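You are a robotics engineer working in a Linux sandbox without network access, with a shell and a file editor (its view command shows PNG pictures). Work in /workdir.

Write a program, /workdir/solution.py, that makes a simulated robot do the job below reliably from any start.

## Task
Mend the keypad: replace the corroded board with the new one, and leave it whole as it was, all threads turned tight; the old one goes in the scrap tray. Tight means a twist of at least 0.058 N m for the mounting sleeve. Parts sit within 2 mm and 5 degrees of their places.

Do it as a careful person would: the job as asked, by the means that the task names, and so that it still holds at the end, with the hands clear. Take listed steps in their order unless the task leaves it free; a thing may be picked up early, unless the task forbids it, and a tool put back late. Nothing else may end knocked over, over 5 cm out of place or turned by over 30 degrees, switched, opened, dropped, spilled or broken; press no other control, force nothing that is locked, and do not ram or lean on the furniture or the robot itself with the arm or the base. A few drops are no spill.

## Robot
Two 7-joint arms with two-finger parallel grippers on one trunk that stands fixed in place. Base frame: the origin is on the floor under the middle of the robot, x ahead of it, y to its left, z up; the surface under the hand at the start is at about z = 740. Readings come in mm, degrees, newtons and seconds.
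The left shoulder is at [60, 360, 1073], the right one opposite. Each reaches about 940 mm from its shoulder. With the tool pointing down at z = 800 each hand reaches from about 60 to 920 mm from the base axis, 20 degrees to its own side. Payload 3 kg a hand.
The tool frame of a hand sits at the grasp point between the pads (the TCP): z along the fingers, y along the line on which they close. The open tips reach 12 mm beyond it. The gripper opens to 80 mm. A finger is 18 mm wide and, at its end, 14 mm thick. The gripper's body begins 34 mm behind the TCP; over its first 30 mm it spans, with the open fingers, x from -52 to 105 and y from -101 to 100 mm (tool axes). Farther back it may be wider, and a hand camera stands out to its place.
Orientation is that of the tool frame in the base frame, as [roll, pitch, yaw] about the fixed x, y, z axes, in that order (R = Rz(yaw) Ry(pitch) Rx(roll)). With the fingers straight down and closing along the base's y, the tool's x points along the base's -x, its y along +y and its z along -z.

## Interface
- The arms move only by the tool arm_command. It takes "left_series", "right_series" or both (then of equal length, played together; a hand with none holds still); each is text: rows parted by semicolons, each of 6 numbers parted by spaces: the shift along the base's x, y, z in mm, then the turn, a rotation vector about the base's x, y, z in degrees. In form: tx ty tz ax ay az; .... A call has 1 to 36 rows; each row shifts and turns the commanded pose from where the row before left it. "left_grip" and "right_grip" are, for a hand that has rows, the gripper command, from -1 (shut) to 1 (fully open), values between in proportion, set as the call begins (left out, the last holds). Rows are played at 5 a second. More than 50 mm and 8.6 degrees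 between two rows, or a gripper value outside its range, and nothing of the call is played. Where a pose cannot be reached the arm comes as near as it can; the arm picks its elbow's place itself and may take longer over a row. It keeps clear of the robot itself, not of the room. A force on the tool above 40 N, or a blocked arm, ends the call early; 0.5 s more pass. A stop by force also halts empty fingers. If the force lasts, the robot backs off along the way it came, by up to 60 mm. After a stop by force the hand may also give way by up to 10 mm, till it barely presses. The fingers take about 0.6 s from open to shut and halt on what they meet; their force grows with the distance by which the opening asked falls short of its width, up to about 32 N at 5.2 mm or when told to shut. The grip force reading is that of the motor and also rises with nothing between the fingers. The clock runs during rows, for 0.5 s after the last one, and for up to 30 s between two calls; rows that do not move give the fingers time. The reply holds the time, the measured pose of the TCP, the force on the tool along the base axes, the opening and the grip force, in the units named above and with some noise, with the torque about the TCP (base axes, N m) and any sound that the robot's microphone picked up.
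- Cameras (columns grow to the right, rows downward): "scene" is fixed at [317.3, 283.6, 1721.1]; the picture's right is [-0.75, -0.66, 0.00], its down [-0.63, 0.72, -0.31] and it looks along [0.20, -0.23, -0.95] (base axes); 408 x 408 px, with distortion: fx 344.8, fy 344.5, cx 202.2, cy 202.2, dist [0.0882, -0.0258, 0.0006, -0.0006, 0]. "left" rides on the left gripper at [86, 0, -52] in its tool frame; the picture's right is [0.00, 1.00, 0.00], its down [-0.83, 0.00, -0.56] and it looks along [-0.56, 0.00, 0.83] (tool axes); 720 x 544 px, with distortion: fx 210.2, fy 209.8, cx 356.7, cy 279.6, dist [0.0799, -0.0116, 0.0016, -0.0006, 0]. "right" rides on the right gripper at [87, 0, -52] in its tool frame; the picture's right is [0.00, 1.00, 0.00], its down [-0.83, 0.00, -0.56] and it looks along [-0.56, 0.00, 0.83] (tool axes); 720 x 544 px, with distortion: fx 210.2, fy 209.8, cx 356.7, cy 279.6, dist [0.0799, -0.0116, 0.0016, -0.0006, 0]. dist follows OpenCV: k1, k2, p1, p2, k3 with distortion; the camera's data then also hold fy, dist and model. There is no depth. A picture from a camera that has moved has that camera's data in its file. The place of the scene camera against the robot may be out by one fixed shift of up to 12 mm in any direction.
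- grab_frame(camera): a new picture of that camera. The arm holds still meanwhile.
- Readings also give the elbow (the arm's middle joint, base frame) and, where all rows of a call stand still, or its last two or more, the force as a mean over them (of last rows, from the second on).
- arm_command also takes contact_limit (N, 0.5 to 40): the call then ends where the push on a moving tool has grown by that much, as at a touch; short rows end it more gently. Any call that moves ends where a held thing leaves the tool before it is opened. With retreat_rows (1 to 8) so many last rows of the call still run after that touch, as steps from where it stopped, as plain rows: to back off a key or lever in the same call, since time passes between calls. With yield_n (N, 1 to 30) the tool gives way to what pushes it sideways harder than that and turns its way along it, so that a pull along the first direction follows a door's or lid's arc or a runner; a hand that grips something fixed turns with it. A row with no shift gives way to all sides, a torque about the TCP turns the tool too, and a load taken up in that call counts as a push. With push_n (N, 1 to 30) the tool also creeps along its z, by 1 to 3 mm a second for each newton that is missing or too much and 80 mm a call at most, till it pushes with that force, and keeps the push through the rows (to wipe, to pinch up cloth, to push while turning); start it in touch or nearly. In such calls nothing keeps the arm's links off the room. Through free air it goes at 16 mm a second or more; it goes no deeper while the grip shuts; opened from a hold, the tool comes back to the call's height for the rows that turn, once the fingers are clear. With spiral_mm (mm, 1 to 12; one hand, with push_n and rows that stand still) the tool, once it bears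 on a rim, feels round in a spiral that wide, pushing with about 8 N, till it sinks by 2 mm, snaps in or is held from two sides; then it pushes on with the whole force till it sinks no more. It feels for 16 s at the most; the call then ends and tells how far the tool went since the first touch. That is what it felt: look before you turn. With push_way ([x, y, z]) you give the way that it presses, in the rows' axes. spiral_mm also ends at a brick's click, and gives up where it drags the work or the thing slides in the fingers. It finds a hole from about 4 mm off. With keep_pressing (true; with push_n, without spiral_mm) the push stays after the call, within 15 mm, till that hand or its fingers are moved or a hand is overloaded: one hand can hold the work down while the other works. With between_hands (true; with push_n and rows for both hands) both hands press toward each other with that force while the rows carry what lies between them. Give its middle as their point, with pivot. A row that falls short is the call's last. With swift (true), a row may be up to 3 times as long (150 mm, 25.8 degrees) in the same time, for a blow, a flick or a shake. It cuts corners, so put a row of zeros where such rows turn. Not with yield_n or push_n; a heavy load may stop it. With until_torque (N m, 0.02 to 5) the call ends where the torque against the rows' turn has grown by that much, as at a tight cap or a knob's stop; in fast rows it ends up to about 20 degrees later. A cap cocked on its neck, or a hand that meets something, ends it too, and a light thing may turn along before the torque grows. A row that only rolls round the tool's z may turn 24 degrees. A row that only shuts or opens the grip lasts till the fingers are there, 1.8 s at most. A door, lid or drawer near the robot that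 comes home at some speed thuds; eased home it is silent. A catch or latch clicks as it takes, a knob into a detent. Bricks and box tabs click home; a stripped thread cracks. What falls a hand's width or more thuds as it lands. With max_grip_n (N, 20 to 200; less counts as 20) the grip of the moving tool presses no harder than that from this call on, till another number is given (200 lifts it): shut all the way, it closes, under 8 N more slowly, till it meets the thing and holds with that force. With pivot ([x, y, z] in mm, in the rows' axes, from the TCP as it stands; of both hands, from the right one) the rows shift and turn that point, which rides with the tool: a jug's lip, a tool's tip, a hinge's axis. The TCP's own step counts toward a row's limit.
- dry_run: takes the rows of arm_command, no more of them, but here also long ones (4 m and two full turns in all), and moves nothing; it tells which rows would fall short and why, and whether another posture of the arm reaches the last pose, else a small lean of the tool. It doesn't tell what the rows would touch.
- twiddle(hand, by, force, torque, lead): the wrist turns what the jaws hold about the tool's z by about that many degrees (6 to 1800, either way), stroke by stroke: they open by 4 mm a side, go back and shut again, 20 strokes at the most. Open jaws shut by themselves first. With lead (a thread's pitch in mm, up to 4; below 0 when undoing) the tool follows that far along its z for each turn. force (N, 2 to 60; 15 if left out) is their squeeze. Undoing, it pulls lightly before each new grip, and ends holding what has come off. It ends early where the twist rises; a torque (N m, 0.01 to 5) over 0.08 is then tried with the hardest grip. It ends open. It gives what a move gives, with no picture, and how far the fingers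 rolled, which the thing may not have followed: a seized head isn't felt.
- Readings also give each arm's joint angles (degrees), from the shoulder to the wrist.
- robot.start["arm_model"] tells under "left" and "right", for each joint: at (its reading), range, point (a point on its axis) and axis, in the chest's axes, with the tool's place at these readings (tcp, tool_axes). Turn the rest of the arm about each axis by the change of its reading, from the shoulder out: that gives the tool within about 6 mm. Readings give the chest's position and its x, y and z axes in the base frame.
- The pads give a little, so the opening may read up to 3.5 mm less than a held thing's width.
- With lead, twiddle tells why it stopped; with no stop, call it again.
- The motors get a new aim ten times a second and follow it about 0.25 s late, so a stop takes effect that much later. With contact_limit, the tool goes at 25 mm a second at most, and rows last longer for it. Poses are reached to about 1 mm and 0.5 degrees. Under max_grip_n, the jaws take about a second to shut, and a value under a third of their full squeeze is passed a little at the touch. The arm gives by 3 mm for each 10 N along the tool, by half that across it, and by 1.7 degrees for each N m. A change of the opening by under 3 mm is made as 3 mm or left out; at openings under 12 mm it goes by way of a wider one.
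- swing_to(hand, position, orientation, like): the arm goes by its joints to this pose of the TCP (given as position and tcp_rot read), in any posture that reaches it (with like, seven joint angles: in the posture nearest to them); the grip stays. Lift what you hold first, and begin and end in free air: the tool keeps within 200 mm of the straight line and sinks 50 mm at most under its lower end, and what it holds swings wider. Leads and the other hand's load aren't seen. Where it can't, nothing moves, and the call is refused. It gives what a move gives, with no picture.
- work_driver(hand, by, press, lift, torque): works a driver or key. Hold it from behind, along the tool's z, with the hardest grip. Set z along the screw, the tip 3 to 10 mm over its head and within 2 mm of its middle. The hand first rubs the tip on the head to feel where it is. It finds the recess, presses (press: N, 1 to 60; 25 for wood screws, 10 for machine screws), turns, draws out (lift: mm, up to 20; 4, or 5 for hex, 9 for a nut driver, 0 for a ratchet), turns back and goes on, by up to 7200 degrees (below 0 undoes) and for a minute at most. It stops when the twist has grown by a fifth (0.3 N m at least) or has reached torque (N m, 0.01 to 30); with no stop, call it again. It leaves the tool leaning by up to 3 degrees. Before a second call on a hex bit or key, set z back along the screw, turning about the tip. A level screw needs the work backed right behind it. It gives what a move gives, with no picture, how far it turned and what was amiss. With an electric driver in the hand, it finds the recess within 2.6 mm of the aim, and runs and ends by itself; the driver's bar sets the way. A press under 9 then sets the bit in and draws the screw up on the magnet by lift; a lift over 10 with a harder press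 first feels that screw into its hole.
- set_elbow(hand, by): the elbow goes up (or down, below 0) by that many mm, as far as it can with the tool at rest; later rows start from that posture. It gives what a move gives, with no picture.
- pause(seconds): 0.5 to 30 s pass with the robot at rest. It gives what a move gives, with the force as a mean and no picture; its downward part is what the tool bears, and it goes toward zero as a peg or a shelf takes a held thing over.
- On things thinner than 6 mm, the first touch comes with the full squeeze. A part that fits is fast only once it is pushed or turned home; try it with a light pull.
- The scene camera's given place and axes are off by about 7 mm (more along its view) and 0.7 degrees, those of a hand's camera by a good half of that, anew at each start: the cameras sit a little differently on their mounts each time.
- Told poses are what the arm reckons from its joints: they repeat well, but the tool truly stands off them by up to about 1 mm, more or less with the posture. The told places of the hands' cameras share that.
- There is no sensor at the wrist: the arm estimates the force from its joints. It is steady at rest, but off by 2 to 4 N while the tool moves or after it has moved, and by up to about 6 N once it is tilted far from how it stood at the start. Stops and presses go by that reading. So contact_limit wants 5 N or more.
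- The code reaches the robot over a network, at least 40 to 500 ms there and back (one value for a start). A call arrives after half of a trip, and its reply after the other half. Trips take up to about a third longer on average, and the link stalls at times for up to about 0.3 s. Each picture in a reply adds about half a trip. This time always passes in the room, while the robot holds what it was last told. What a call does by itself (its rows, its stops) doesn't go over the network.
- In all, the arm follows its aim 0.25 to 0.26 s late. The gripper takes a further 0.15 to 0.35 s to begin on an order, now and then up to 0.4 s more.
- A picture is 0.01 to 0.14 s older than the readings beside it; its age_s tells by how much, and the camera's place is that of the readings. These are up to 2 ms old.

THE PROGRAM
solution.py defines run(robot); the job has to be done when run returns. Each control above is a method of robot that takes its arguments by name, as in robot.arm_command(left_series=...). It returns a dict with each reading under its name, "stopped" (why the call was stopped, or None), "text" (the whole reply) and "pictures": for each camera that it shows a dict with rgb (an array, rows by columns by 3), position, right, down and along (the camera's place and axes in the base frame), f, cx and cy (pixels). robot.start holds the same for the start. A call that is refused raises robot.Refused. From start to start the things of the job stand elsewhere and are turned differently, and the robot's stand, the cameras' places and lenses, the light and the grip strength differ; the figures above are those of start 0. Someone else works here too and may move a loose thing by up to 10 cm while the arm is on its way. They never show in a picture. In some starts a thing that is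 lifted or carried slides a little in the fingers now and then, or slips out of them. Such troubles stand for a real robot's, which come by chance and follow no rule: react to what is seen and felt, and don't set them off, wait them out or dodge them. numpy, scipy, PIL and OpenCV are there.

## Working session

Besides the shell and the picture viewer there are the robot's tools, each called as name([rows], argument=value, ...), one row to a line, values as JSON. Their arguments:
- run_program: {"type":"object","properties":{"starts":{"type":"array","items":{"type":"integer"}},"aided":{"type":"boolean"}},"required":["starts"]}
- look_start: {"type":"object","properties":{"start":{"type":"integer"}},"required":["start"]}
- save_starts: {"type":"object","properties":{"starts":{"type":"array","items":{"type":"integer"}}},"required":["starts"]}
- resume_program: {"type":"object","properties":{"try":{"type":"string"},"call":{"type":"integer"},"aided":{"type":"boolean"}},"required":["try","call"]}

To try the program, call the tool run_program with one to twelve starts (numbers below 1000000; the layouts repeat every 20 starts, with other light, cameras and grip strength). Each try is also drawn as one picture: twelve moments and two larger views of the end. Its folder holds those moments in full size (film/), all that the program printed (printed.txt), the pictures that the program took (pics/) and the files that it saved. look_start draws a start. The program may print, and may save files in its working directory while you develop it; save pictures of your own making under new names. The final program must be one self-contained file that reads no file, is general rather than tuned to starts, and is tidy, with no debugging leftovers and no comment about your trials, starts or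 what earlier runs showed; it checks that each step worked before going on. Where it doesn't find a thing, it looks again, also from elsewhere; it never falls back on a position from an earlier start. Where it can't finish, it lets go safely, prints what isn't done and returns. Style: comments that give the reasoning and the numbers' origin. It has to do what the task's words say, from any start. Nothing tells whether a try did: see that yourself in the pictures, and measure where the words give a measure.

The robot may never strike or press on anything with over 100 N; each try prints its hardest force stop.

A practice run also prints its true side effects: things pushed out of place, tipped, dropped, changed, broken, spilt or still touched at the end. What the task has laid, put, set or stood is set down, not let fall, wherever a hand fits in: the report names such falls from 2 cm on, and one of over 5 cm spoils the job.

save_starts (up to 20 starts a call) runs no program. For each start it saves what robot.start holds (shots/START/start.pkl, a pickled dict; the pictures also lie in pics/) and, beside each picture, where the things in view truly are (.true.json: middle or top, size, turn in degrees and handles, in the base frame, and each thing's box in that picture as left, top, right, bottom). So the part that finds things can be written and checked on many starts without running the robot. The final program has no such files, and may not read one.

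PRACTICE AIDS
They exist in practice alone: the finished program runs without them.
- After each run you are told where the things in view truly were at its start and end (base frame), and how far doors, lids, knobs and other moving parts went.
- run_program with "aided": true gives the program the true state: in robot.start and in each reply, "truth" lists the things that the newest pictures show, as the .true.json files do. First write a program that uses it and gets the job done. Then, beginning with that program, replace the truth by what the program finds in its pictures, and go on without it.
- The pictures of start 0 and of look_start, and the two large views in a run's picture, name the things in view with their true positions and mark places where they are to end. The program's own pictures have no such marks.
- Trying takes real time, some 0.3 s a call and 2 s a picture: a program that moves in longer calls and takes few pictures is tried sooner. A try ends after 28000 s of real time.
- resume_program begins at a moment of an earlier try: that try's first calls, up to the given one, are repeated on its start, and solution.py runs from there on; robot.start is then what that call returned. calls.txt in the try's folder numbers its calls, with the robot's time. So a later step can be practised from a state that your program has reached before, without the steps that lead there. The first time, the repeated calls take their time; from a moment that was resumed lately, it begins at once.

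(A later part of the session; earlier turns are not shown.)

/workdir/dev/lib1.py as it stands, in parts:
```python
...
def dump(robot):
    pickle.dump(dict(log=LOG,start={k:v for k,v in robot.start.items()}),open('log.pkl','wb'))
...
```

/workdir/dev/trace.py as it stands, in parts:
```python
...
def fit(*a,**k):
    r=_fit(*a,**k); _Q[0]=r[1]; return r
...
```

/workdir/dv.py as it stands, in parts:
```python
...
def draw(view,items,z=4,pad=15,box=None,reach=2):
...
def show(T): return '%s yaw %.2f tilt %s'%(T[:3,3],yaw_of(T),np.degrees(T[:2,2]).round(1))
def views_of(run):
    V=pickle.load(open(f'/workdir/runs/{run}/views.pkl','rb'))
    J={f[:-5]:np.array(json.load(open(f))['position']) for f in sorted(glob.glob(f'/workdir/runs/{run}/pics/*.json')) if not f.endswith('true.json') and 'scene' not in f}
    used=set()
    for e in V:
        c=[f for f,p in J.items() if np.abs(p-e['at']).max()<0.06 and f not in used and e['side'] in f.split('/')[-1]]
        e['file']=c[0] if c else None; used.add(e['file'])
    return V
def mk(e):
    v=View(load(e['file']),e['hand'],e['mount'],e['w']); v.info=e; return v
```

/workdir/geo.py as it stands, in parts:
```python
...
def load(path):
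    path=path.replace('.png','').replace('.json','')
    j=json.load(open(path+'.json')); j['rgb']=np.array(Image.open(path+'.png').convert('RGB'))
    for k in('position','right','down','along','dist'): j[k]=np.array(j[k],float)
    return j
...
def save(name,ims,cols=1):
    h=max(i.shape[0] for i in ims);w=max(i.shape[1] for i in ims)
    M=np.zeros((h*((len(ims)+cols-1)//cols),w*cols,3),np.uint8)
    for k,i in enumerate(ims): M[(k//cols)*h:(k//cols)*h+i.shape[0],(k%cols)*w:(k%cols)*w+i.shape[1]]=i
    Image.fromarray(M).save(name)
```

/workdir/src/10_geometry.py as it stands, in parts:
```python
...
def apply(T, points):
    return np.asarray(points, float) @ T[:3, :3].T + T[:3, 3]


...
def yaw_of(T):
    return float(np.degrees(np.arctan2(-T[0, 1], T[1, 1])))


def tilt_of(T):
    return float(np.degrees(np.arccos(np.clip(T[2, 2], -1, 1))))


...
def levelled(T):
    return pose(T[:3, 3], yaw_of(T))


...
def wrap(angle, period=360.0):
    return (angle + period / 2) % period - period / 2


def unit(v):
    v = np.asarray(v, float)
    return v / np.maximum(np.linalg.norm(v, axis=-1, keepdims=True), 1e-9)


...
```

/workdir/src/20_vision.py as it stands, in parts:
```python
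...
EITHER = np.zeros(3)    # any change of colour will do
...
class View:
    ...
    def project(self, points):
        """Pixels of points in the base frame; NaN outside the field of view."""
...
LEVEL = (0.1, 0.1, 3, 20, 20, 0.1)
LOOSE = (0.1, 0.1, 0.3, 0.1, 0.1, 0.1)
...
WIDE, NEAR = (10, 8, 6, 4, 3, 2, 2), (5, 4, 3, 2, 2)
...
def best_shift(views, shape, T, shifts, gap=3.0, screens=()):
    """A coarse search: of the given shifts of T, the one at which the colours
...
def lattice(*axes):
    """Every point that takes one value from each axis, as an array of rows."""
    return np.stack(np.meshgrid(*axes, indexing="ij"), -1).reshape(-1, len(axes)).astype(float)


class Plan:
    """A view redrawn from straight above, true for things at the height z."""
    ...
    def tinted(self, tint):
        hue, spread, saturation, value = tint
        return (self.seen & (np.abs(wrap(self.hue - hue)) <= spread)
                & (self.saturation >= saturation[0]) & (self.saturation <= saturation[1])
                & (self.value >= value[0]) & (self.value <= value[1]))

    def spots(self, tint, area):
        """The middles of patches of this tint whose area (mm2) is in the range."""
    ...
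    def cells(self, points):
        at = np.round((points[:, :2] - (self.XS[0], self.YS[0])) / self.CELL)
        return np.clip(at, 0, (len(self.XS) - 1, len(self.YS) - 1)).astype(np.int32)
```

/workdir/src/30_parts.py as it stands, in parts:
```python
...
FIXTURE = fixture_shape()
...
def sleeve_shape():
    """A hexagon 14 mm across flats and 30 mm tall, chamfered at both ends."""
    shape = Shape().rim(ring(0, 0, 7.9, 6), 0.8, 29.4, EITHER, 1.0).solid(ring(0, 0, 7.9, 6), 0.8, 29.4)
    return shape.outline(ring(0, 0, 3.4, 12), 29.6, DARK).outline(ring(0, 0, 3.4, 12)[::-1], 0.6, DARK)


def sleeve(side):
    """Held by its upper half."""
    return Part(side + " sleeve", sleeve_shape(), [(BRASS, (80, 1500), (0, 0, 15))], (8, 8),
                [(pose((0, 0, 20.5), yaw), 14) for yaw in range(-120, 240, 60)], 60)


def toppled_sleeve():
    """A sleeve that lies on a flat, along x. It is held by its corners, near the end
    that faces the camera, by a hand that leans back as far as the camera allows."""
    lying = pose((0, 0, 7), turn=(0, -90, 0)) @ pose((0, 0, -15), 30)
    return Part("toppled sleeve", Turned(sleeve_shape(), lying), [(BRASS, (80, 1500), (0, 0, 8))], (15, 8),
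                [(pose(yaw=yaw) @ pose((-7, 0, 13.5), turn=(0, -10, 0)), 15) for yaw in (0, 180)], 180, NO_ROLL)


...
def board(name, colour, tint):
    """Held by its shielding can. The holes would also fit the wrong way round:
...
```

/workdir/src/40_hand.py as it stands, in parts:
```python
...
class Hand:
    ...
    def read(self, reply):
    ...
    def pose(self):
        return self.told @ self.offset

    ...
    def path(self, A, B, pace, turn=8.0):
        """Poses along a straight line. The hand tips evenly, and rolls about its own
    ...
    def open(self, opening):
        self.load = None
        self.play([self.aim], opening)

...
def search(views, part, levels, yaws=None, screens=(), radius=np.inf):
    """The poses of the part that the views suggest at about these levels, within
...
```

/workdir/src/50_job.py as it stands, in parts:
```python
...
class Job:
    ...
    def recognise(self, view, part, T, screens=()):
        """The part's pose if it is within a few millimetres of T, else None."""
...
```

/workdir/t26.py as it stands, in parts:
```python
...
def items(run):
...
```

View /workdir/tmp_a.png

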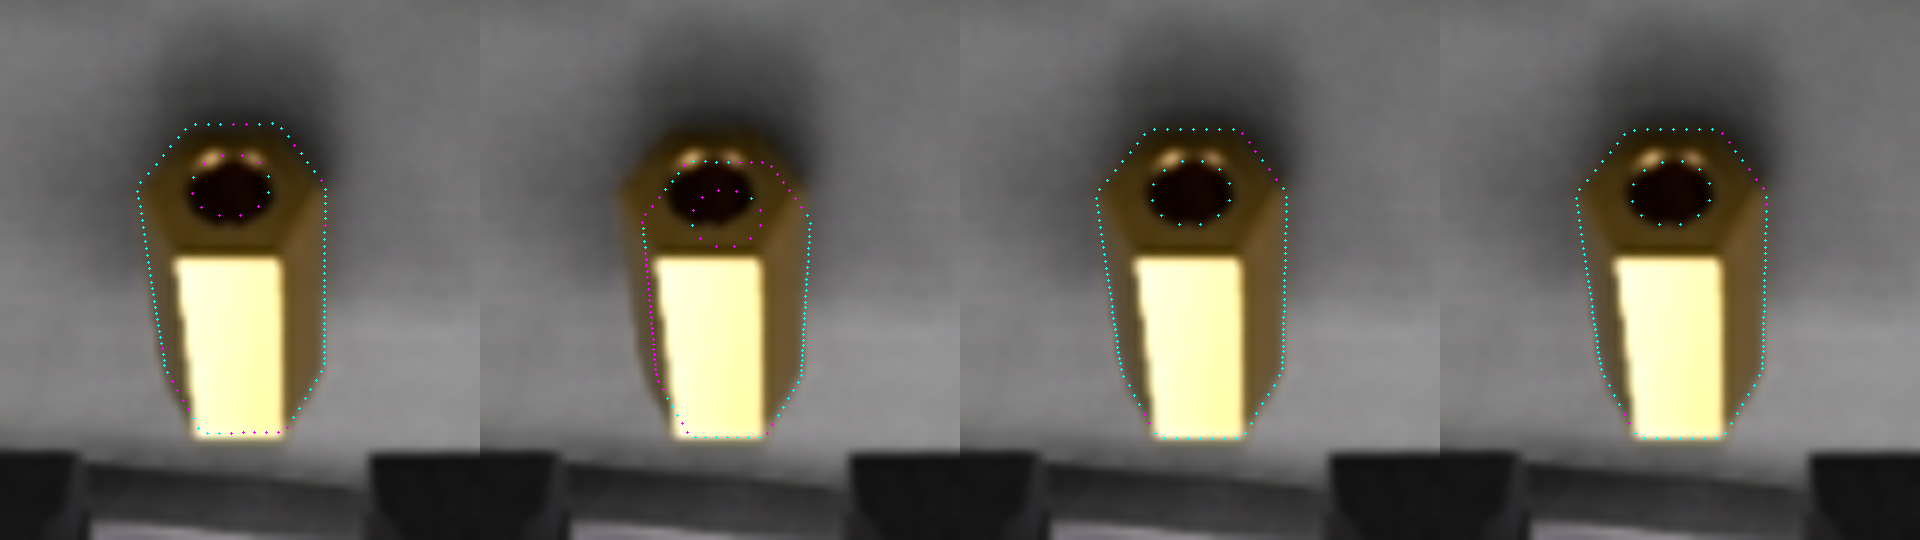

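```bash
cd /workdir; cat dev/log.py; sed -n 140,150p runs/031_start10/log.txt | cut -c1-200; ls runs | tr '\n' ' '
```

```text
# ======== dev logging
import pickle, sys, traceback
np.set_printoptions(precision=2,suppress=True,linewidth=220)
_LOG=open('log.txt','w'); _VIEWS=[]; _TRUTH=[[]]; _N=[0]
def note(*a): print(*a,file=_LOG,flush=True)
def show(T): return '%s y%.2f t%s'%(T[:3,3],yaw_of(T),np.degrees(T[:2,2]).round(1))
def _where(k=2):
    f=sys._getframe(k); names=[]
    while f and len(names)<9:
        n=f.f_code.co_name
        if n not in('play','_call','<module>','_look','run','_run','read','<listcomp>','<genexpr>','<lambda>'): names.append(n)
        if n in('run','_run'): break
        f=f.f_back
    return '<'.join(names[:4])
class _Spy:
    def __init__(s,robot): s._r=robot; s.start=robot.start; s.Refused=robot.Refused; _TRUTH[0]=robot.start.get('truth',[])
    def __getattr__(s,name):
        f=getattr(s._r,name)
        def _call(**kw):
            r=f(**kw); _N[0]+=1
            if name=='grab_frame': s.pic=r['pictures'][kw['camera']]; _TRUTH[0]=r.get('truth',[]); return r
            if name=='dry_run': note(_N[0],'dry',r['text'][:200]); return r
            side=kw.get('hand') or ('left' if 'left_series' in kw else 'right')
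            extra=[l.replace('the force on the tool ','')[:110] for l in r['text'].split('\n') if not l.startswith(('left_','right_','chest','time','left joints','right joints','truth','stops so far'))]
            if 'unclip' in _where(): extra.append(('L',r['left_position'],r['left_wrist_force']))
            rows=kw.get(side+'_series','').count(';')+1
            opt={k:round(v,2) if isinstance(v,float) else v for k,v in kw.items() if not k.endswith('series')}
            note(_N[0],'t%.0f'%r['time'],_where(),side[0],name if name!='arm_command' else 'r%d'%rows,opt or '',r[side+'_position'],'y%.1f'%wrap(r[side+'_tcp_rot'][2]-180),'w',r[side+'_gripper_width'],'g',r[side+'_grasp_force'],'F',r[side+'_wrist_force'],'J',[round(r[side+'_joint angles'][k]) for k in (0,2,6)],extra or '')
            return r
        return _call
_plain_look=Hand.look
def _look(self):
    v=_plain_look(self)
    _VIEWS.append(dict(n=_N[0],tag=_where(),side=self.side,hand=v.hand,mount=self.mount,w=self.opening,at=np.array(self.robot.pic['position']),truth=_TRUTH[0]))
    pickle.dump(_VIEWS,open('views.pkl','wb')); note(_N[0],'look',len(_VIEWS)-1,_where(),self.side[0])
    return v
Hand.look=_look
def tget(name): return [t for t in _TRUTH[0] if t['name']==name and 'centre' in t]
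def tr(*names):
    for t in _TRUTH[0]:
        if 'centre' in t and any(n in t['name'] for n in names): note('    T',t['name'],t['centre'],t['yaw'],t['tilt'])
_run=run
def run(robot):
    try: _run(_Spy(robot))
    except Exception: note(traceback.format_exc()); print(traceback.format_exc()[-160:])
113 look 31 seek<attempt<_attempt<_attempt2 l
   ## search left sleeve 12 in 2s [309.65  90.05 739.38] y59.12 t[-0.7 -1.3] q0.61 | [438.49  -3.46 740.69] y-0.06 t[-1.3 -2. ] q0.48 | [431.47   1.28 752.6 ] y4.11 t[-1.9  2.5] q0.45 T []
   ## search toppled sleeve 36 in 5s [387.76 101.04 738.99] y11.13 t[1.  0.2] q0.82 | [444.42  -1.27 738.93] y100.10 t[ 0.1 -0.4] q0.73 | [385.71 104.4  746.78] y11.86 t[0.1 0. ] q0.73 T []
114 t355 move<travel<approach<stand_up l r3 {'left_grip': -0.47} [380.3, 100.2, 827.6] y11.2 w 21.1 g 0.1 F [-0.6, 2.9, 1.7] J [90, -46, 49] 
115 t358 move<travel<approach<stand_up l r10 {'contact_limit': 12} [381.1, 100.3, 780.3] y11.2 w 21.1 g 0.0 F [-1.0, 1.2, 1.1] J [71, -24, 42] 
116 look 32 approach<stand_up<seek<attempt l
   ## recognise toppled sleeve exp [387.76 101.04 738.99] y11.13 t[1.  0.2] got None q0.54 T[]
117 t359 move<let_go<put_aside<attempt l r2  [380.7, 100.3, 808.1] y11.1 w 21.1 g 0.1 F [-0.5, 2.1, 0.5] J [82, -36, 45] 
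118 t360 move<travel<seek<attempt l r1  [381.1, 99.8, 828.1] y11.1 w 21.1 g 0.0 F [-1.5, 1.5, 1.4] J [90, -46, 49] 
119 t362 move<travel<seek<attempt l r3 {'left_grip': 1.0} [360.6, 60.7, 879.7] y0.3 w 79.9 g 0.1 F [-1.0, 2.3, 0.6] J [94, -48, 45] 
120 look 33 seek<attempt<_attempt<_attempt2 l
002_start0 003_start0 004_start0 005_start0 006_start0 007_start0 007_start1 007_start10 007_start15 007_start16 007_start19 007_start2 007_start3 007_start4 007_start5 007_start6 007_start9 008_start0 008_start3 008_start4 008_start5 008_start6 008_start9 009_start0 009_start1 009_start2 009_start3 010_start3 011_start3 012_start0 012_start1 012_start12 012_start2 012_start3 012_start5 013_start12 013_start2 013_start3 013_start7 014_start0 014_start1 014_start10 014_start11 014_start12 014_start2 014_start4 014_start5 014_start6 014_start7 014_start8 014_start9 015_start5 016_start5 017_start20 017_start21 017_start22 017_start23 017_start25 017_start33 017_start34 017_start35 017_start36 017_start37 017_start38 017_start39 018_start0 019_start0 020_start0 021_start0 022_start0 023_start0 024_start0 025_start1 025_start2 025_start3 025_start4 025_start5 025_start6 026_start5 027_start5 028_start6 029_start5 030_start5 031_start10 031_start11 031_start12 031_start5 031_start6 031_start7 031_start8 031_start9 
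```

```bash
cd /workdir; cat > rcases.py <<'E'
from dv import *
import re
def parse_pose(s):
    m=re.match(r'\[(.*?)\] y(\S+) t\[(.*?)\]',s); p=np.array(m[1].split(),float); t=np.radians(np.array(m[3].split(),float))
    z=np.r_[t,np.sqrt(max(1-t@t,0))]; lean=np.degrees(np.arccos(z[2]))*unit(np.cross((0,0,1),z))
    return pose(p,turn=lean)@pose(yaw=float(m[2]))
cases=[]
for d in sorted(glob.glob('runs/0[1-3]*')):
    run=d.split('/')[1]
    if int(run[:3])<14 or not os.path.exists(d+'/views.pkl'): continue
    try: V=views_of(run)
    except Exception as e: print(run,e); continue
    k=None; P=None; tag=''
    sts=sorted((int(re.search(r'state_(\d+)',f)[1]),f) for f in glob.glob(d+'/state_*.pkl'))
    for line in open(d+'/log.txt'):
        m=re.match(r'(\d+) look (\d+) (\S+)',line)
        if m: n,k,tag=int(m[1]),int(m[2]),m[3]; continue
        m=re.match(r'\s+## track_panel True (.*) q',line)
        if m: P=parse_pose(m[1])
        m=re.match(r'\s+## calibrate (.*)',line)
        if m: P=parse_pose(m[1])
        m=re.match(r'\s+## recognise (.*?) exp (.*?) got (.*?) q(\S+) T(.*)',line)
        if m and V[k]['file']:
            if P is None:
                st=pickle.load(open(sts[0][1],'rb')); P=st['parts']['panel'][0]
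            if P is None: continue
            t=eval(m[5]); 
            cases.append(dict(run=run,k=k,e={a:b for a,b in V[k].items() if a!='truth'},tag=tag,name=m[1],exp=parse_pose(m[2]),got=None if m[3]=='None' else parse_pose(m[3]),q=float(m[4]),truth=t if isinstance(t,tuple) else None,P=P))
pickle.dump(cases,open('rcases.pkl','wb'))
import collections; print(collections.Counter((c['name'],c['truth'] is not None) for c in cases))
E
python rcases.py
```

```text
Traceback (most recent call last):
  File "/workdir/rcases.py", line 25, in <module>
    st=pickle.load(open(sts[0][1],'rb')); P=st['parts']['panel'][0]
                        ~~~^^^
IndexError: list index out of range
```

```bash
cd /workdir; sed -i 's/            if P is None:$/            if P is None and sts:/' rcases.py; python rcases.py
```

```text
Counter({('left sleeve', True): 182, ('right sleeve', True): 181, ('retainer', True): 130, ('back plate', True): 106, ('left sleeve', False): 74, ('right sleeve', False): 65, ('new board', True): 54, ('retainer', False): 52, ('corroded board', True): 51, ('back plate', False): 40, ('toppled sleeve', True): 27, ('new board', False): 21, ('corroded board', False): 20, ('scrap tray', False): 10, ('scrap tray', True): 10, ('toppled sleeve', False): 7})
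```

```bash
cd /workdir; cat > t34.py <<'E'
from dv import *
cases=pickle.load(open('rcases.pkl','rb'))
class J:
    class panel: pose=None
def rec_new(self, view, part, T, screens=()):
    level, small = T[2, 3], part.small
    starts = [(T, WIDE), (T, NEAR)]
    if small:
        screens = [*screens, (FIXTURE, self.panel.pose)]
        shifts = lattice(np.arange(-6, 7), np.arange(-6, 7), [0])
        starts += [(best_shift([view], part.shape, T @ pose(yaw=yaw), shifts, 1.5, screens)[1], (3,3,2,2)) for yaw in (0, 15, -15, 30)]
    T, share = max((fit([view], part.shape, S, part.give, reaches, screens) for S, reaches in starts), key=lambda item: item[1])
    raw=T
    if tilt_of(T) < (8 if small else 2):    # within the fit's own scatter
        if small and abs(T[2, 3] - level) < 3:
            sight = apply(T, part.cues[0][2]) - view.eye
            T = pose(sight * (level - T[2, 3]) / sight[2]) @ T
        T, share = fit([view], part.shape, levelled(T), LEVEL, NEAR, screens)
    return T,share,raw
parts={'left sleeve':sleeve('left'),'right sleeve':sleeve('right'),'toppled sleeve':toppled_sleeve()}
out=[]
sel=[c for c in cases if c['name'] in parts][int(sys.argv[1])::2]
t0=time.time()
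for c in sel:
    v=mk(c['e']); J.panel.pose=c['P']; part=parts[c['name']]
    old=Job.recognise(J,v,part,c['exp']); new,q,raw=rec_new(J,v,part,c['exp'])
    out.append((c,old,new,q,raw))
pickle.dump(out,open('t34_%s.pkl'%sys.argv[1],'wb')); print(time.time()-t0,len(sel))
E
export OMP_NUM_THREADS=1 OPENBLAS_NUM_THREADS=1; python t34.py 0 & python t34.py 1; wait
cat > t35.py <<'E'
from dv import *
out=sum((pickle.load(open('t34_%d.pkl'%i,'rb')) for i in (0,1)),[])
def err(c,T):
    if T is None: return None
    mid=apply(T,(0,0,7 if 'topp' in c['name'] else 15)); t=c['truth']
    if t is None: return np.r_[T[:3,3]-c['exp'][:3,3],np.nan]
    return np.r_[mid-t[0],wrap(yaw_of(T)-t[1],180 if 'topp' in c['name'] else 60)]
E0=[];E1=[]
for c,old,new,q,raw in out:
    a,b=err(c,old),err(c,new if q>0.55 else None)
    bad=lambda e:e is None or np.abs(e[:3]).max()>2.6 or abs(e[3])>8
    if c['truth'] and a is not None and b is not None and not bad(a) and not bad(b): E0.append(a);E1.append(b)
    if (bad(a) or bad(b)) and (c['truth'] or (a is None)!=(b is None) or a is not None and np.abs(a-b)[:3].max()>1.5): print(c['run'],c['k'],c['name'][:5],c['tag'][:16],'expE',err(c,c['exp']).round(0),'old',a if a is None else a.round(1),'new',b if b is None else b.round(1),'%.2f'%q,c['truth'] and c['truth'][2])
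print(np.std(E0,axis=0),np.std(E1,axis=0),np.mean(E0,axis=0),np.mean(E1,axis=0),len(E0),np.percentile([o[3] for o in out],[1,2,5,10,50]))
E
python t35.py
```

```text
51.42292618751526 268
51.6615674495697 268
014_start9 61 left  confirm<screw<go expE [-0.  0.  1. -0.] old [-0.4  0.1  0.7  1.4] new [-3.3 -3.2 -3.2 18.3] 0.78 0
017_start33 63 left  confirm<screw<go expE [ 0.  0.  0. nan] old [-1.6 -0.4  0.1  nan] new [-6.4 -4.1 -4.3  nan] 0.87 None
017_start39 12 right approach<fetch<p expE [ 0.  0.  0. nan] old [ 0.3  0.6 -0.1  nan] new [ 4.8  0.8 -3.3  nan] 0.88 None
024_start0 24 right confirm<mount<sc expE [-1.  1.  4. -0.] old [-3.9 -0.5  3.3 -3.6] new [-3.7  0.2  3.3  7.8] 0.80 180
024_start0 29 right confirm<mount<sc expE [-1.  1.  3.  0.] old [-3.7 -0.2  3.3  7.2] new [-4.  -0.8  3.4  0.4] 0.75 180
024_start0 34 right confirm<mount<sc expE [-2. -1.  3. -0.] old [-3.7 -0.6  3.  -3.3] new [-3.7 -0.6  3.  -3.4] 0.88 180
025_start2 88 left  confirm<screw<go expE [ 2. -1.  1.  0.] old [2.  0.9 1.1 0.7] new [ -3.1  -2.7  -2.4 -17.8] 0.87 0
025_start3 15 right approach<fetch<p expE [ 2. -0. -2.  2.] old [ 2.3 -0.  -2.6  0.8] new [ 5.7  0.3 -2.  -5.9] 0.92 0
025_start4 24 toppl approach<stand_u expE [  0.  -0.   0. -59.] old [ -0.3  -0.7   0.4 -58.5] new [ -0.3  -0.7   0.4 -58.5] 0.98 90
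025_start4 89 left  confirm<mount<sc expE [ 1. -2.  4.  0.] old [-2.1 -0.1  3.8  0.8] new [-2.1 -0.1  3.8  0.8] 0.61 180
025_start4 97 toppl approach<stand_u expE [ 1. -0.  0. 87.] old [ 1.1 -0.2  0.2 86.4] new [ 1.1 -0.2  0.2 86.4] 0.93 90
031_start10 41 toppl approach<stand_u expE [ 0.  0.  0. nan] old None new [ 1.2 -0.   0.2  nan] 0.78 None
031_start10 47 toppl approach<stand_u expE [ 0.  0.  0. nan] old None new [1.2 0.  0.2 nan] 0.72 None
031_start11 19 toppl approach<stand_u expE [ -0.  -1.   2. -69.] old [ -0.6   0.2   1.5 -69. ] new [ -0.6   0.2   1.5 -69. ] 0.91 90
031_start11 97 right approach<fetch<m expE [ 22.  21. -13. -12.] old None new None 0.38 0
031_start7 111 right approach<fetch<l expE [-2.  1.  1. -1.] old [ 0.7  0.5 -1.5 -0. ] new [ 8.2  1.4 -4.1 16.4] 0.89 180
031_start9 92 left  confirm<mount<sc expE [-0.  0.  4. -0.] old [ 1.   0.2  0.9 -1.4] new [-3.   0.7  4.1  2.3] 0.60 180
031_start9 110 toppl approach<stand_u expE [ 24.   5. -23. -49.] old None new [ 25.2   9.1 -22.7 -40.5] 0.64 180
031_start9 120 left  approach<fetch<m expE [-3. -0.  4. 12.] old [-2.5 -0.4  3.4  7.6] new [-2.5 -0.4  3.4  7.5] 0.82 180
031_start9 135 left  approach<fetch<m expE [-6.  1.  6. 24.] old [-6.2  0.6  6.  19.8] new [0.5 0.4 0.7 1.2] 0.96 0
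014_start0 22 left  confirm<move_to< expE [ 0.  0. -1. -0.] old [ 3.8  0.7 -0.4  1.3] new [ 3.8  0.7 -0.4  1.3] 0.87 0
014_start2 62 left  confirm<screw<go expE [ 1. -0.  1. -0.] old [-0.6  0.9  1.   0.7] new [ -5.1  -2.7  -3.8 -28.3] 0.82 0
014_start6 12 right approach<fetch<m expE [ 1. -0.  1.  0.] old [1.2 0.2 0.8 3.6] new [1.3 0.4 0.8 8.3] 0.84 0
017_start38 69 right confirm<screw<go expE [ 0.  0.  0. nan] old [-3.1  0.3 -2.8  nan] new [-0.8 -0.1 -0.1  nan] 0.86 None
020_start0 12 left  approach<fetch<p expE [-0. -1. -0.  0.] old [2.6 0.1 0.1 2.7] new [2.6 0.  0.1 2.4] 0.86 0
022_start0 3 left  confirm<mount<sc expE [0. 0. 4. 0.] old [ 1.  -0.2  0.8 -3.8] new [-2.7  0.4  3.9 -0. ] 0.59 180
024_start0 3 left  confirm<mount<sc expE [0. 0. 4. 0.] old [1.4 0.4 1.1 2.9] new [-2.1 -0.1  4.1  1.8] 0.68 180
024_start0 13 left  approach<fetch<m expE [ 1.  0.  0. 16.] old [-4.1  0.7  5.5 11.2] new [ 1.6 -0.3  0.6 -1.4] 0.90 0
024_start0 25 right approach<fetch<m expE [-4. -0.  3. -3.] old [-3.9  0.1  3.2 -0.3] new [-3.7  0.1  3.1  4.3] 0.90 180
024_start0 30 right approach<fetch<m expE [-4. -0.  3.  7.] old [-3.8 -0.7  3.2  4.4] new [-3.8 -0.7  3.2  4.4] 0.88 180
024_start0 35 right approach<screw<g expE [-4. -1.  3. -3.] old [-3.9 -0.   2.9  1.4] new [-3.8  0.   2.8  6. ] 0.89 180
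024_start0 41 toppl approach<stand_u expE [ -1.  -2.  -0. -76.] old [ -0.5  -1.3  -0.2 -75.8] new [ -0.5  -1.3  -0.2 -75.8] 0.95 90
024_start0 49 right confirm<screw<go expE [-1. -1.  0.  0.] old [-0.5 -0.3  0.2  4.5] new [-0.3 -0.2  0.1  9.4] 0.86 0
025_start1 32 toppl approach<stand_u expE [  1.   1.   0. -82.] old [  0.7   0.2   0.3 -81.4] new [  0.7   0.2   0.3 -81.4] 0.97 90
025_start1 38 left  confirm<set_down expE [-0.  0. -0. -0.] old [ 1.2  0.5 -0.1  2.3] new [ 1.5  0.8 -0.2  9.3] 0.84 0
025_start1 108 toppl approach<stand_u expE [-0.  0.  1. 60.] old [ 0.   0.3  0.8 64.3] new [ 0.   0.3  0.8 64.3] 0.97 90
025_start4 90 left  approach<screw<g expE [-2. -0.  4.  1.] old [-2.  -0.3  3.7  0.1] new [-2.  -0.3  3.7  0.1] 0.71 180
025_start4 92 left  approach<fetch<l expE [-0. -0. -1. -4.] old [ 0.4  0.2 -0.8 -2. ] new [ 2.8 -0.1 -0.2  3.1] 0.82 180
031_start10 32 toppl approach<stand_u expE [ 0.  0.  0. nan] old [15.8  4.  -7.4  nan] new [2.  0.6 0.3 nan] 0.88 None
031_start10 38 toppl approach<stand_u expE [ 0.  0.  0. nan] old None new [ 1.3 -0.1  0.2  nan] 0.76 None
031_start10 44 toppl approach<stand_u expE [ 0.  0.  0. nan] old [10.5  2.8 -4.2  nan] new [0.9 0.2 0.2 nan] 0.77 None
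031_start10 50 toppl approach<stand_u expE [ 0.  0.  0. nan] old None new [1.2 0.  0.3 nan] 0.90 None
031_start11 13 right approach<fetch<p expE [ 1. -1. -1.  0.] old [ 0.7 -0.5 -1.3  1.8] new [ 3.9 -0.8 -0.8  0.8] 0.70 0
031_start5 95 toppl approach<stand_u expE [ -0.  -1.  -0. -72.] old [ -0.2  -0.4   0.1 -71.1] new [ -0.2  -0.4   0.1 -71.1] 0.95 90
031_start7 18 toppl approach<stand_u expE [-0.  0.  2. 24.] old [ 0.4  0.5  1.7 21.7] new [ 0.4  0.5  1.7 21.7] 0.92 90
031_start7 108 right confirm<mount<sc expE [0. 0. 4. 0.] old [ 0.8  0.2  1.  -4.5] new [ 5.8  0.7 -2.9 12.3] 0.93 180
031_start7 110 right approach<screw<g expE [ 1.  0. -2. -4.] old [ 0.3  0.4 -1.7 -1.5] new [ 4.2  0.1 -1.7 -3. ] 0.94 180
031_start7 112 right approach<fetch<l expE [ 0.  0. -1. -0.] old [-0.5  0.6 -1.1  2.5] new [ 9.4  1.9 -5.6 25.7] 0.84 180
031_start8 21 right confirm<set_down expE [-3.  2. -0. -0.] old [-0.   0.9 -0.  -1.7] new [ 0.3  0.8 -0.1 -8.1] 0.85 0
031_start9 16 right confirm<set_down expE [-0. -0. -0.  0.] old [ 0.8 -0.7 -0.2  2.8] new [ 1.  -0.6 -0.3  8.1] 0.83 0
031_start9 105 left  confirm<mount<sc expE [-0.  0.  4.  0.] old None new None 0.53 180
031_start9 115 toppl approach<stand_u expE [ 28.   6. -24. -46.] old None new None 0.53 180
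031_start9 134 left  approach<fetch<m expE [ 0.  0. -0. 21.] old [-5.6  0.8  5.9 23.9] new [ 1.   0.   0.1 -1.6] 0.95 0
[0.87 0.63 0.61 1.97] [0.86 0.64 0.56 2.71] [ 0.29 -0.05  0.64  0.11] [ 0.31 -0.07  0.65 -0.04] 346 [0.32 0.51 0.77 0.83 0.89]
```

```bash
cd /workdir; python - <<'E'
s=open('t34.py').read()
a=s.index('def rec_new'); b=s.index("parts={")
s=s[:a]+'''def rec_new(self, view, part, T, screens=()):
    if part.small:
        screens = [*screens, (FIXTURE, self.panel.pose)]
        shifts = lattice(np.arange(-6, 7), np.arange(-6, 7), [0])
        starts = [best_shift([view], part.shape, levelled(T) @ pose(yaw=yaw), shifts, 1.5, screens)[1] for yaw in (0, 15, -15, 30)]
        S, share = max((fit([view], part.shape, S, LEVEL, (3,3,2,2), screens) for S in starts), key=lambda item: item[1])
        if share > 0.7: return S, share, None
    T, share = max((fit([view], part.shape, T, part.give, reaches, screens) for reaches in (WIDE,NEAR)), key=lambda item: item[1])
    raw=T
    if tilt_of(T) < (8 if part.small else 2):    # within the fit's own scatter
        T, share = fit([view], part.shape, levelled(T), LEVEL, NEAR, screens)
    return T,share,raw
'''+s[b:]
open('t34.py','w').write(s)
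s=open('t35.py').read()
s=s.replace("180 if 'topp' in c['name'] else 60)]","60)*('topp' not in c['name'])]").replace("'%.2f'%q,","'%.2f'%q,'' if raw is None else 'FREE',").replace(">8",">10")
open('t35.py','w').write(s)
E
export OMP_NUM_THREADS=1 OPENBLAS_NUM_THREADS=1; python t34.py 0 & python t34.py 1; wait; python t35.py
```

```text
40.389000415802 268
41.07667565345764 268
024_start0 14 left  approach<fetch<m expE [-4.  1.  6. 11.] old [-0.3  0.2  2.2  2.2] new [-4.   1.2  5.5  9. ] 0.77  0
024_start0 24 right confirm<mount<sc expE [-1.  1.  4. -0.] old [-3.9 -0.5  3.3 -3.6] new [-1.8 -0.2  1.3 -1.4] 0.89 FREE 180
024_start0 29 right confirm<mount<sc expE [-1.  1.  3.  0.] old [-3.7 -0.2  3.3  7.2] new [-3.7 -0.3  3.3  5.8] 0.88  180
024_start0 34 right confirm<mount<sc expE [-2. -1.  3. -0.] old [-3.7 -0.6  3.  -3.3] new [-3.7 -0.6  3.  -2.4] 0.87  180
024_start0 44 right approach<fetch<m expE [ 1. -1. -1. -1.] old [ 0.2 -0.5 -1.1  0.7] new [ 0.6  0.3 -1.2 13. ] 0.78  0
025_start3 15 right approach<fetch<p expE [ 2. -0. -2.  2.] old [ 2.3 -0.  -2.6  0.8] new [ 5.8  0.3 -2.  -6.2] 0.93  0
025_start4 89 left  confirm<mount<sc expE [ 1. -2.  4.  0.] old [-2.1 -0.1  3.8  0.8] new [-2.  -0.2  3.7  1.4] 0.82  180
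031_start10 41 toppl approach<stand_u expE [ 0.  0.  0. nan] old None new [ 1.2 -0.   0.2  nan] 0.77  None
031_start10 47 toppl approach<stand_u expE [ 0.  0.  0. nan] old None new [ 1.2 -0.   0.2  nan] 0.74  None
031_start11 97 right approach<fetch<m expE [ 22.  21. -13. -12.] old None new None 0.34 FREE 0
031_start9 110 toppl approach<stand_u expE [ 24.   5. -23.   0.] old None new [ 21.    7.6 -22.7   0. ] 0.76  180
031_start9 120 left  approach<fetch<m expE [-3. -0.  4. 12.] old [-2.5 -0.4  3.4  7.6] new [-2.5 -0.4  3.4  8.1] 0.83  180
031_start9 135 left  approach<fetch<m expE [-6.  1.  6. 24.] old [-6.2  0.6  6.  19.8] new [-6.1  0.6  6.  19.4] 0.75  0
014_start0 22 left  confirm<move_to< expE [ 0.  0. -1. -0.] old [ 3.8  0.7 -0.4  1.3] new [ 2.3  0.6 -0.5  1.2] 0.78  0
017_start38 69 right confirm<screw<go expE [ 0.  0.  0. nan] old [-3.1  0.3 -2.8  nan] new [-0.8  0.  -0.   nan] 0.86  None
020_start0 12 left  approach<fetch<p expE [-0. -1. -0.  0.] old [2.6 0.1 0.1 2.7] new [ 2.8 -0.2 -0.  -5. ] 0.92  0
022_start0 3 left  confirm<mount<sc expE [0. 0. 4. 0.] old [ 1.  -0.2  0.8 -3.8] new [-2.4  0.3  3.8  6.9] 0.85  180
024_start0 3 left  confirm<mount<sc expE [0. 0. 4. 0.] old [1.4 0.4 1.1 2.9] new [-2.  -0.   4.  -4.9] 0.90  180
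024_start0 13 left  approach<fetch<m expE [ 1.  0.  0. 16.] old [-4.1  0.7  5.5 11.2] new [ 1.5 -0.3  0.6 -0.4] 0.91  0
024_start0 25 right approach<fetch<m expE [-4. -0.  3. -3.] old [-3.9  0.1  3.2 -0.3] new [-3.7 -0.5  3.2 -3.5] 0.78  180
024_start0 30 right approach<fetch<m expE [-4. -0.  3.  7.] old [-3.8 -0.7  3.2  4.4] new [-3.8 -0.7  3.2  4.5] 0.88  180
024_start0 35 right approach<screw<g expE [-4. -1.  3. -3.] old [-3.9 -0.   2.9  1.4] new [-3.9 -0.6  2.9 -2.6] 0.85  180
025_start4 90 left  approach<screw<g expE [-2. -0.  4.  1.] old [-2.  -0.3  3.7  0.1] new [-2.  -0.9  3.7 -2.5] 0.83  180
031_start10 32 toppl approach<stand_u expE [ 0.  0.  0. nan] old [15.8  4.  -7.4  nan] new [2.  0.6 0.3 nan] 0.86  None
031_start10 38 toppl approach<stand_u expE [ 0.  0.  0. nan] old None new [ 1.3 -0.1  0.2  nan] 0.77  None
031_start10 44 toppl approach<stand_u expE [ 0.  0.  0. nan] old [10.5  2.8 -4.2  nan] new [0.9 0.1 0.2 nan] 0.75  None
031_start10 50 toppl approach<stand_u expE [ 0.  0.  0. nan] old None new [1.2 0.  0.3 nan] 0.91  None
031_start11 13 right approach<fetch<p expE [ 1. -1. -1.  0.] old [ 0.7 -0.5 -1.3  1.8] new [  4.3  -0.7  -0.9 -11. ] 0.91  0
031_start7 108 right confirm<mount<sc expE [0. 0. 4. 0.] old [ 0.8  0.2  1.  -4.5] new [-2.5  0.7  4.1  4.6] 0.85  180
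031_start7 110 right approach<screw<g expE [ 1.  0. -2. -4.] old [ 0.3  0.4 -1.7 -1.5] new [ 4.5  0.3 -1.9  8.7] 0.97  180
031_start7 112 right approach<fetch<l expE [ 0.  0. -1. -0.] old [-0.5  0.6 -1.1  2.5] new [ 3.7  1.2 -1.   9.9] 0.97  180
031_start9 105 left  confirm<mount<sc expE [-0.  0.  4.  0.] old None new [ 0.2  0.3  1.4 -1.5] 0.88 FREE 180
031_start9 115 toppl approach<stand_u expE [ 28.   6. -24.   0.] old None new None 0.49 FREE 180
031_start9 134 left  approach<fetch<m expE [ 0.  0. -0. 21.] old [-5.6  0.8  5.9 23.9] new [ 1.1  0.1  0.  -2.8] 0.95  0
[0.87 0.63 0.61 1.96] [0.87 0.65 0.55 3.03] [ 0.29 -0.05  0.62  0.13] [ 0.32 -0.07  0.64 -0.16] 363 [0.3  0.47 0.8  0.85 0.9 ]
```

```bash
cd /workdir; cat > t36.py <<'E'
from dv import *
out=sum((pickle.load(open('t34_%d.pkl'%i,'rb')) for i in (0,1)),[])
want=[('025_start3',15),('031_start11',13),('031_start7',110),('014_start0',22)]
rows=[]
for c,old,new,q,raw in out:
    if (c['run'],c['k']) in want:
        v=mk(c['e']); sh=sleeve_shape(); sc=[(FIXTURE,c['P'])]
        u=v.project(apply(new,(0,0,15))).astype(int); box=(u[0]-35,u[1]-40,u[0]+35,u[1]+40)
        rows.append(np.vstack([draw(v,[(sh,T,sc)],z=6,box=box) for T in (old,new)])); print(c['run'],c['k'])
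Image.fromarray(np.hstack(rows)).save('tmp_a.png')
E
python t36.py
```

```text
025_start3 15
014_start0 22
031_start11 13
031_start7 110
```

View /workdir/tmp_a.png

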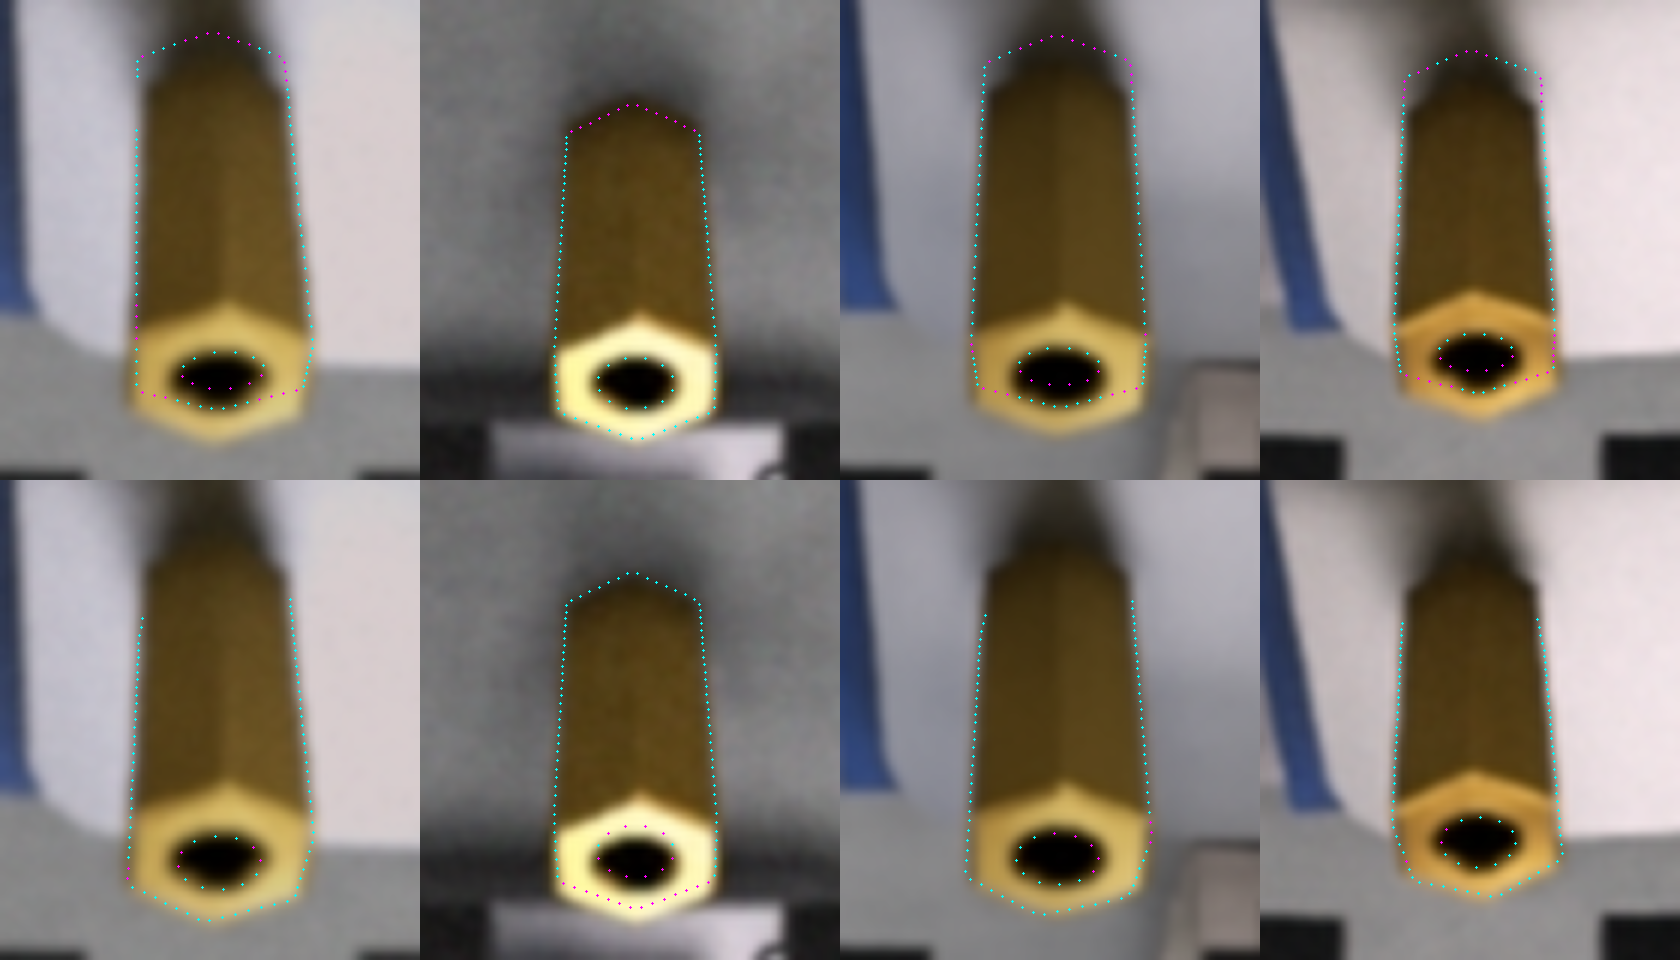

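```bash
cd /workdir; python - <<'E'
s=open('t34.py').read()
a=s.index('def rec_new'); b=s.index("parts={")
s=s[:a]+'''def rec_new(self, view, part, T, screens=()):
    small=part.small
    screens = [*screens, (FIXTURE, self.panel.pose)] if small else screens
    starts = [(T, part.give, WIDE), (T, part.give, NEAR)]
    if small: starts = [(levelled(T) @ pose(yaw=yaw), LEVEL, NEAR) for yaw in (0, 20, -20)] + starts
    level=T[2,3]; res=[]
    for S, give, reaches in starts:
        T, share = fit([view], part.shape, S, give, reaches, screens)
        if give != LEVEL and tilt_of(T) < (8 if small else 2):
            T, share = fit([view], part.shape, levelled(T), LEVEL, NEAR, screens)
        res.append((share,T,give))
        if share>0.75: break
    share,T,give=max(res,key=lambda i:i[0])
    return T,share,None if give==LEVEL else 1
'''+s[b:]
open('t34.py','w').write(s)
E
export OMP_NUM_THREADS=1 OPENBLAS_NUM_THREADS=1; python t34.py 0 & python t34.py 1; wait; python t35.py
```

```text
24.591052770614624 268
24.80242919921875 268
024_start0 14 left  approach<fetch<m expE [-4.  1.  6. 11.] old [-0.3  0.2  2.2  2.2] new [-3.9  1.   5.4  5.9] 0.79  0
024_start0 24 right confirm<mount<sc expE [-1.  1.  4. -0.] old [-3.9 -0.5  3.3 -3.6] new [-1.8 -0.2  1.3 -1.4] 0.89 FREE 180
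024_start0 29 right confirm<mount<sc expE [-1.  1.  3.  0.] old [-3.7 -0.2  3.3  7.2] new [-3.7 -0.7  3.2 -1.4] 0.87  180
024_start0 34 right confirm<mount<sc expE [-2. -1.  3. -0.] old [-3.7 -0.6  3.  -3.3] new [-3.7 -0.7  3.  -4.5] 0.84  180
025_start3 15 right approach<fetch<p expE [ 2. -0. -2.  2.] old [ 2.3 -0.  -2.6  0.8] new [ 2.1  0.6 -2.1 11.5] 0.74  0
025_start4 89 left  confirm<mount<sc expE [ 1. -2.  4.  0.] old [-2.1 -0.1  3.8  0.8] new [-1.9 -0.2  3.7  2.5] 0.85  180
031_start10 41 toppl approach<stand_u expE [ 0.  0.  0. nan] old None new [ 1.2 -0.   0.2  nan] 0.78  None
031_start10 47 toppl approach<stand_u expE [ 0.  0.  0. nan] old None new [-2.3 -0.5  2.7  nan] 0.93 FREE None
031_start11 97 right approach<fetch<m expE [ 22.  21. -13. -12.] old None new None 0.34 FREE 0
031_start9 110 toppl approach<stand_u expE [ 24.   5. -23.   0.] old None new None 0.48  180
031_start9 120 left  approach<fetch<m expE [-3. -0.  4. 12.] old [-2.5 -0.4  3.4  7.6] new [-2.5 -0.3  3.5 10.2] 0.81  180
031_start9 135 left  approach<fetch<m expE [-6.  1.  6. 24.] old [-6.2  0.6  6.  19.8] new [-6.5  0.7  6.1 21.8] 0.76  0
014_start0 22 left  confirm<move_to< expE [ 0.  0. -1. -0.] old [ 3.8  0.7 -0.4  1.3] new [ 2.3  0.6 -0.5  1.2] 0.78  0
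017_start38 69 right confirm<screw<go expE [ 0.  0.  0. nan] old [-3.1  0.3 -2.8  nan] new [-0.8 -0.2 -0.1  nan] 0.87  None
020_start0 12 left  approach<fetch<p expE [-0. -1. -0.  0.] old [2.6 0.1 0.1 2.7] new [2.5 0.2 0.1 4.6] 0.86  0
024_start0 13 left  approach<fetch<m expE [ 1.  0.  0. 16.] old [-4.1  0.7  5.5 11.2] new [ 1.6 -0.3  0.6  0.3] 0.90  0
024_start0 25 right approach<fetch<m expE [-4. -0.  3. -3.] old [-3.9  0.1  3.2 -0.3] new [-3.6 -0.2  3.  -2.1] 0.88  180
024_start0 30 right approach<fetch<m expE [-4. -0.  3.  7.] old [-3.8 -0.7  3.2  4.4] new [-3.8 -0.8  3.2  2.2] 0.85  180
024_start0 35 right approach<screw<g expE [-4. -1.  3. -3.] old [-3.9 -0.   2.9  1.4] new [-3.7 -0.6  2.8 -6. ] 0.87  180
025_start4 90 left  approach<screw<g expE [-2. -0.  4.  1.] old [-2.  -0.3  3.7  0.1] new [-1.9 -0.7  3.7 -6. ] 0.90  180
027_start5 5 left  approach<fetch<p expE [ 2.  1. -1. 19.] old [ 1.9 -0.  -0.5 -3.7] new [  2.2   0.1  -0.5 -17.5] 0.78  0
031_start10 32 toppl approach<stand_u expE [ 0.  0.  0. nan] old [15.8  4.  -7.4  nan] new [2.  0.5 0.3 nan] 0.89  None
031_start10 38 toppl approach<stand_u expE [ 0.  0.  0. nan] old None new [ 1.3 -0.1  0.2  nan] 0.76  None
031_start10 44 toppl approach<stand_u expE [ 0.  0.  0. nan] old [10.5  2.8 -4.2  nan] new [1.  0.2 0.2 nan] 0.76  None
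031_start10 50 toppl approach<stand_u expE [ 0.  0.  0. nan] old None new [1.2 0.  0.3 nan] 0.92  None
031_start7 108 right confirm<mount<sc expE [0. 0. 4. 0.] old [ 0.8  0.2  1.  -4.5] new [-2.6  0.8  4.1  4.3] 0.85  180
031_start9 105 left  confirm<mount<sc expE [-0.  0.  4.  0.] old None new [ 0.2  0.3  1.4 -1.5] 0.88 FREE 180
031_start9 115 toppl approach<stand_u expE [ 28.   6. -24.   0.] old None new None 0.53  180
031_start9 134 left  approach<fetch<m expE [ 0.  0. -0. 21.] old [-5.6  0.8  5.9 23.9] new [1.  0.  0.1 2.8] 0.90  0
[0.86 0.63 0.64 1.96] [0.85 0.63 0.59 1.99] [ 0.29 -0.04  0.61  0.14] [ 0.31 -0.05  0.63  0.09] 368 [0.32 0.48 0.78 0.83 0.89]
```

```bash
cd /workdir; cat > t37.py <<'E'
from dv import *
V=views_of('031_start8'); views=[mk(V[46]),mk(V[47])]
sts=sorted(glob.glob('runs/031_start8/state_*.pkl'),key=lambda f:int(f.split('_')[-1][:-4]))
P=pickle.load(open(sts[-1],'rb'))['parts']['panel'][0]; print(show(P))
old=board("corroded board", EITHER, (52, 16, (0.3, 1), (25, 150)))
for lv in (0,14,28,40): print(lv,[s.round() for s in Plan(views[0],P[2,3]+lv+2).spots(*old.cues[0][:2])])
for lean in ((13,0,0),(0,0,0),(8,0,0),(22,0,0)):
  T,q=fit(views,old.shape,pose((542,67,775))@pose(turn=lean),LOOSE,WIDE,[(FIXTURE,P)]); print(show(T),q)
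t=time.time()
for T,q in search(views,old,P[2,3]+np.array([0,14,28,40]),screens=[(FIXTURE,P)],radius=300)[:6]: print(show(T),'%.2f'%q)
print(time.time()-t)
T,q=fit(views,old.shape,pose((542,67,775))@pose(turn=(13,0,0)),LOOSE,WIDE,[(FIXTURE,P)])
pl=Plan(views[0],P[2,3]+30); m=pl.tinted(old.cues[0][0]); r,c=pl.cells(np.array([[542,67.]]))[0]
Image.fromarray(np.hstack([cv2.resize(draw(v,[(old.shape,T)],z=4),(600,400)) for v in views]+[cv2.resize(np.dstack([255*m[r-33:r+33,c-50:c+50].astype(np.uint8)]*3),(600,400),interpolation=0)])).save('tmp_a.png')
E
python t37.py
```

```text
[544.8    1.06 740.17] yaw -0.01 tilt [ 0. -0.]
0 [array([553.,  50., 742.])]
14 [array([545.,  49., 756.])]
28 [array([536.,  53., 770.])]
40 [array([532.,  50., 782.])]
[541.71  67.49 774.79] yaw 0.47 tilt [  0.6 -12.6] 0.9187738662457648
[541.71  67.5  774.79] yaw 0.48 tilt [  0.6 -12.6] 0.9225840142665019
[541.71  67.5  774.79] yaw 0.49 tilt [  0.6 -12.6] 0.9224693833416656
[541.7   67.49 774.79] yaw 0.48 tilt [  0.6 -12.6] 0.9206428822670275
[537.64  43.92 746.86] yaw 14.83 tilt [ 40.3 -15.6] 0.68
[555.32  33.64 740.69] yaw 21.75 tilt [-4.4  0.6] 0.54
[548.32  45.92 760.37] yaw 0.39 tilt [ -3.7 -10.8] 0.53
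[542.82  39.97 767.44] yaw 5.86 tilt [  1.8 -20. ] 0.52
[545.94  43.77 758.  ] yaw -5.15 tilt [8.5 0.1] 0.51
[570.59  37.56 745.91] yaw -2.40 tilt [-14.1 -11.2] 0.48
5.104511737823486
```

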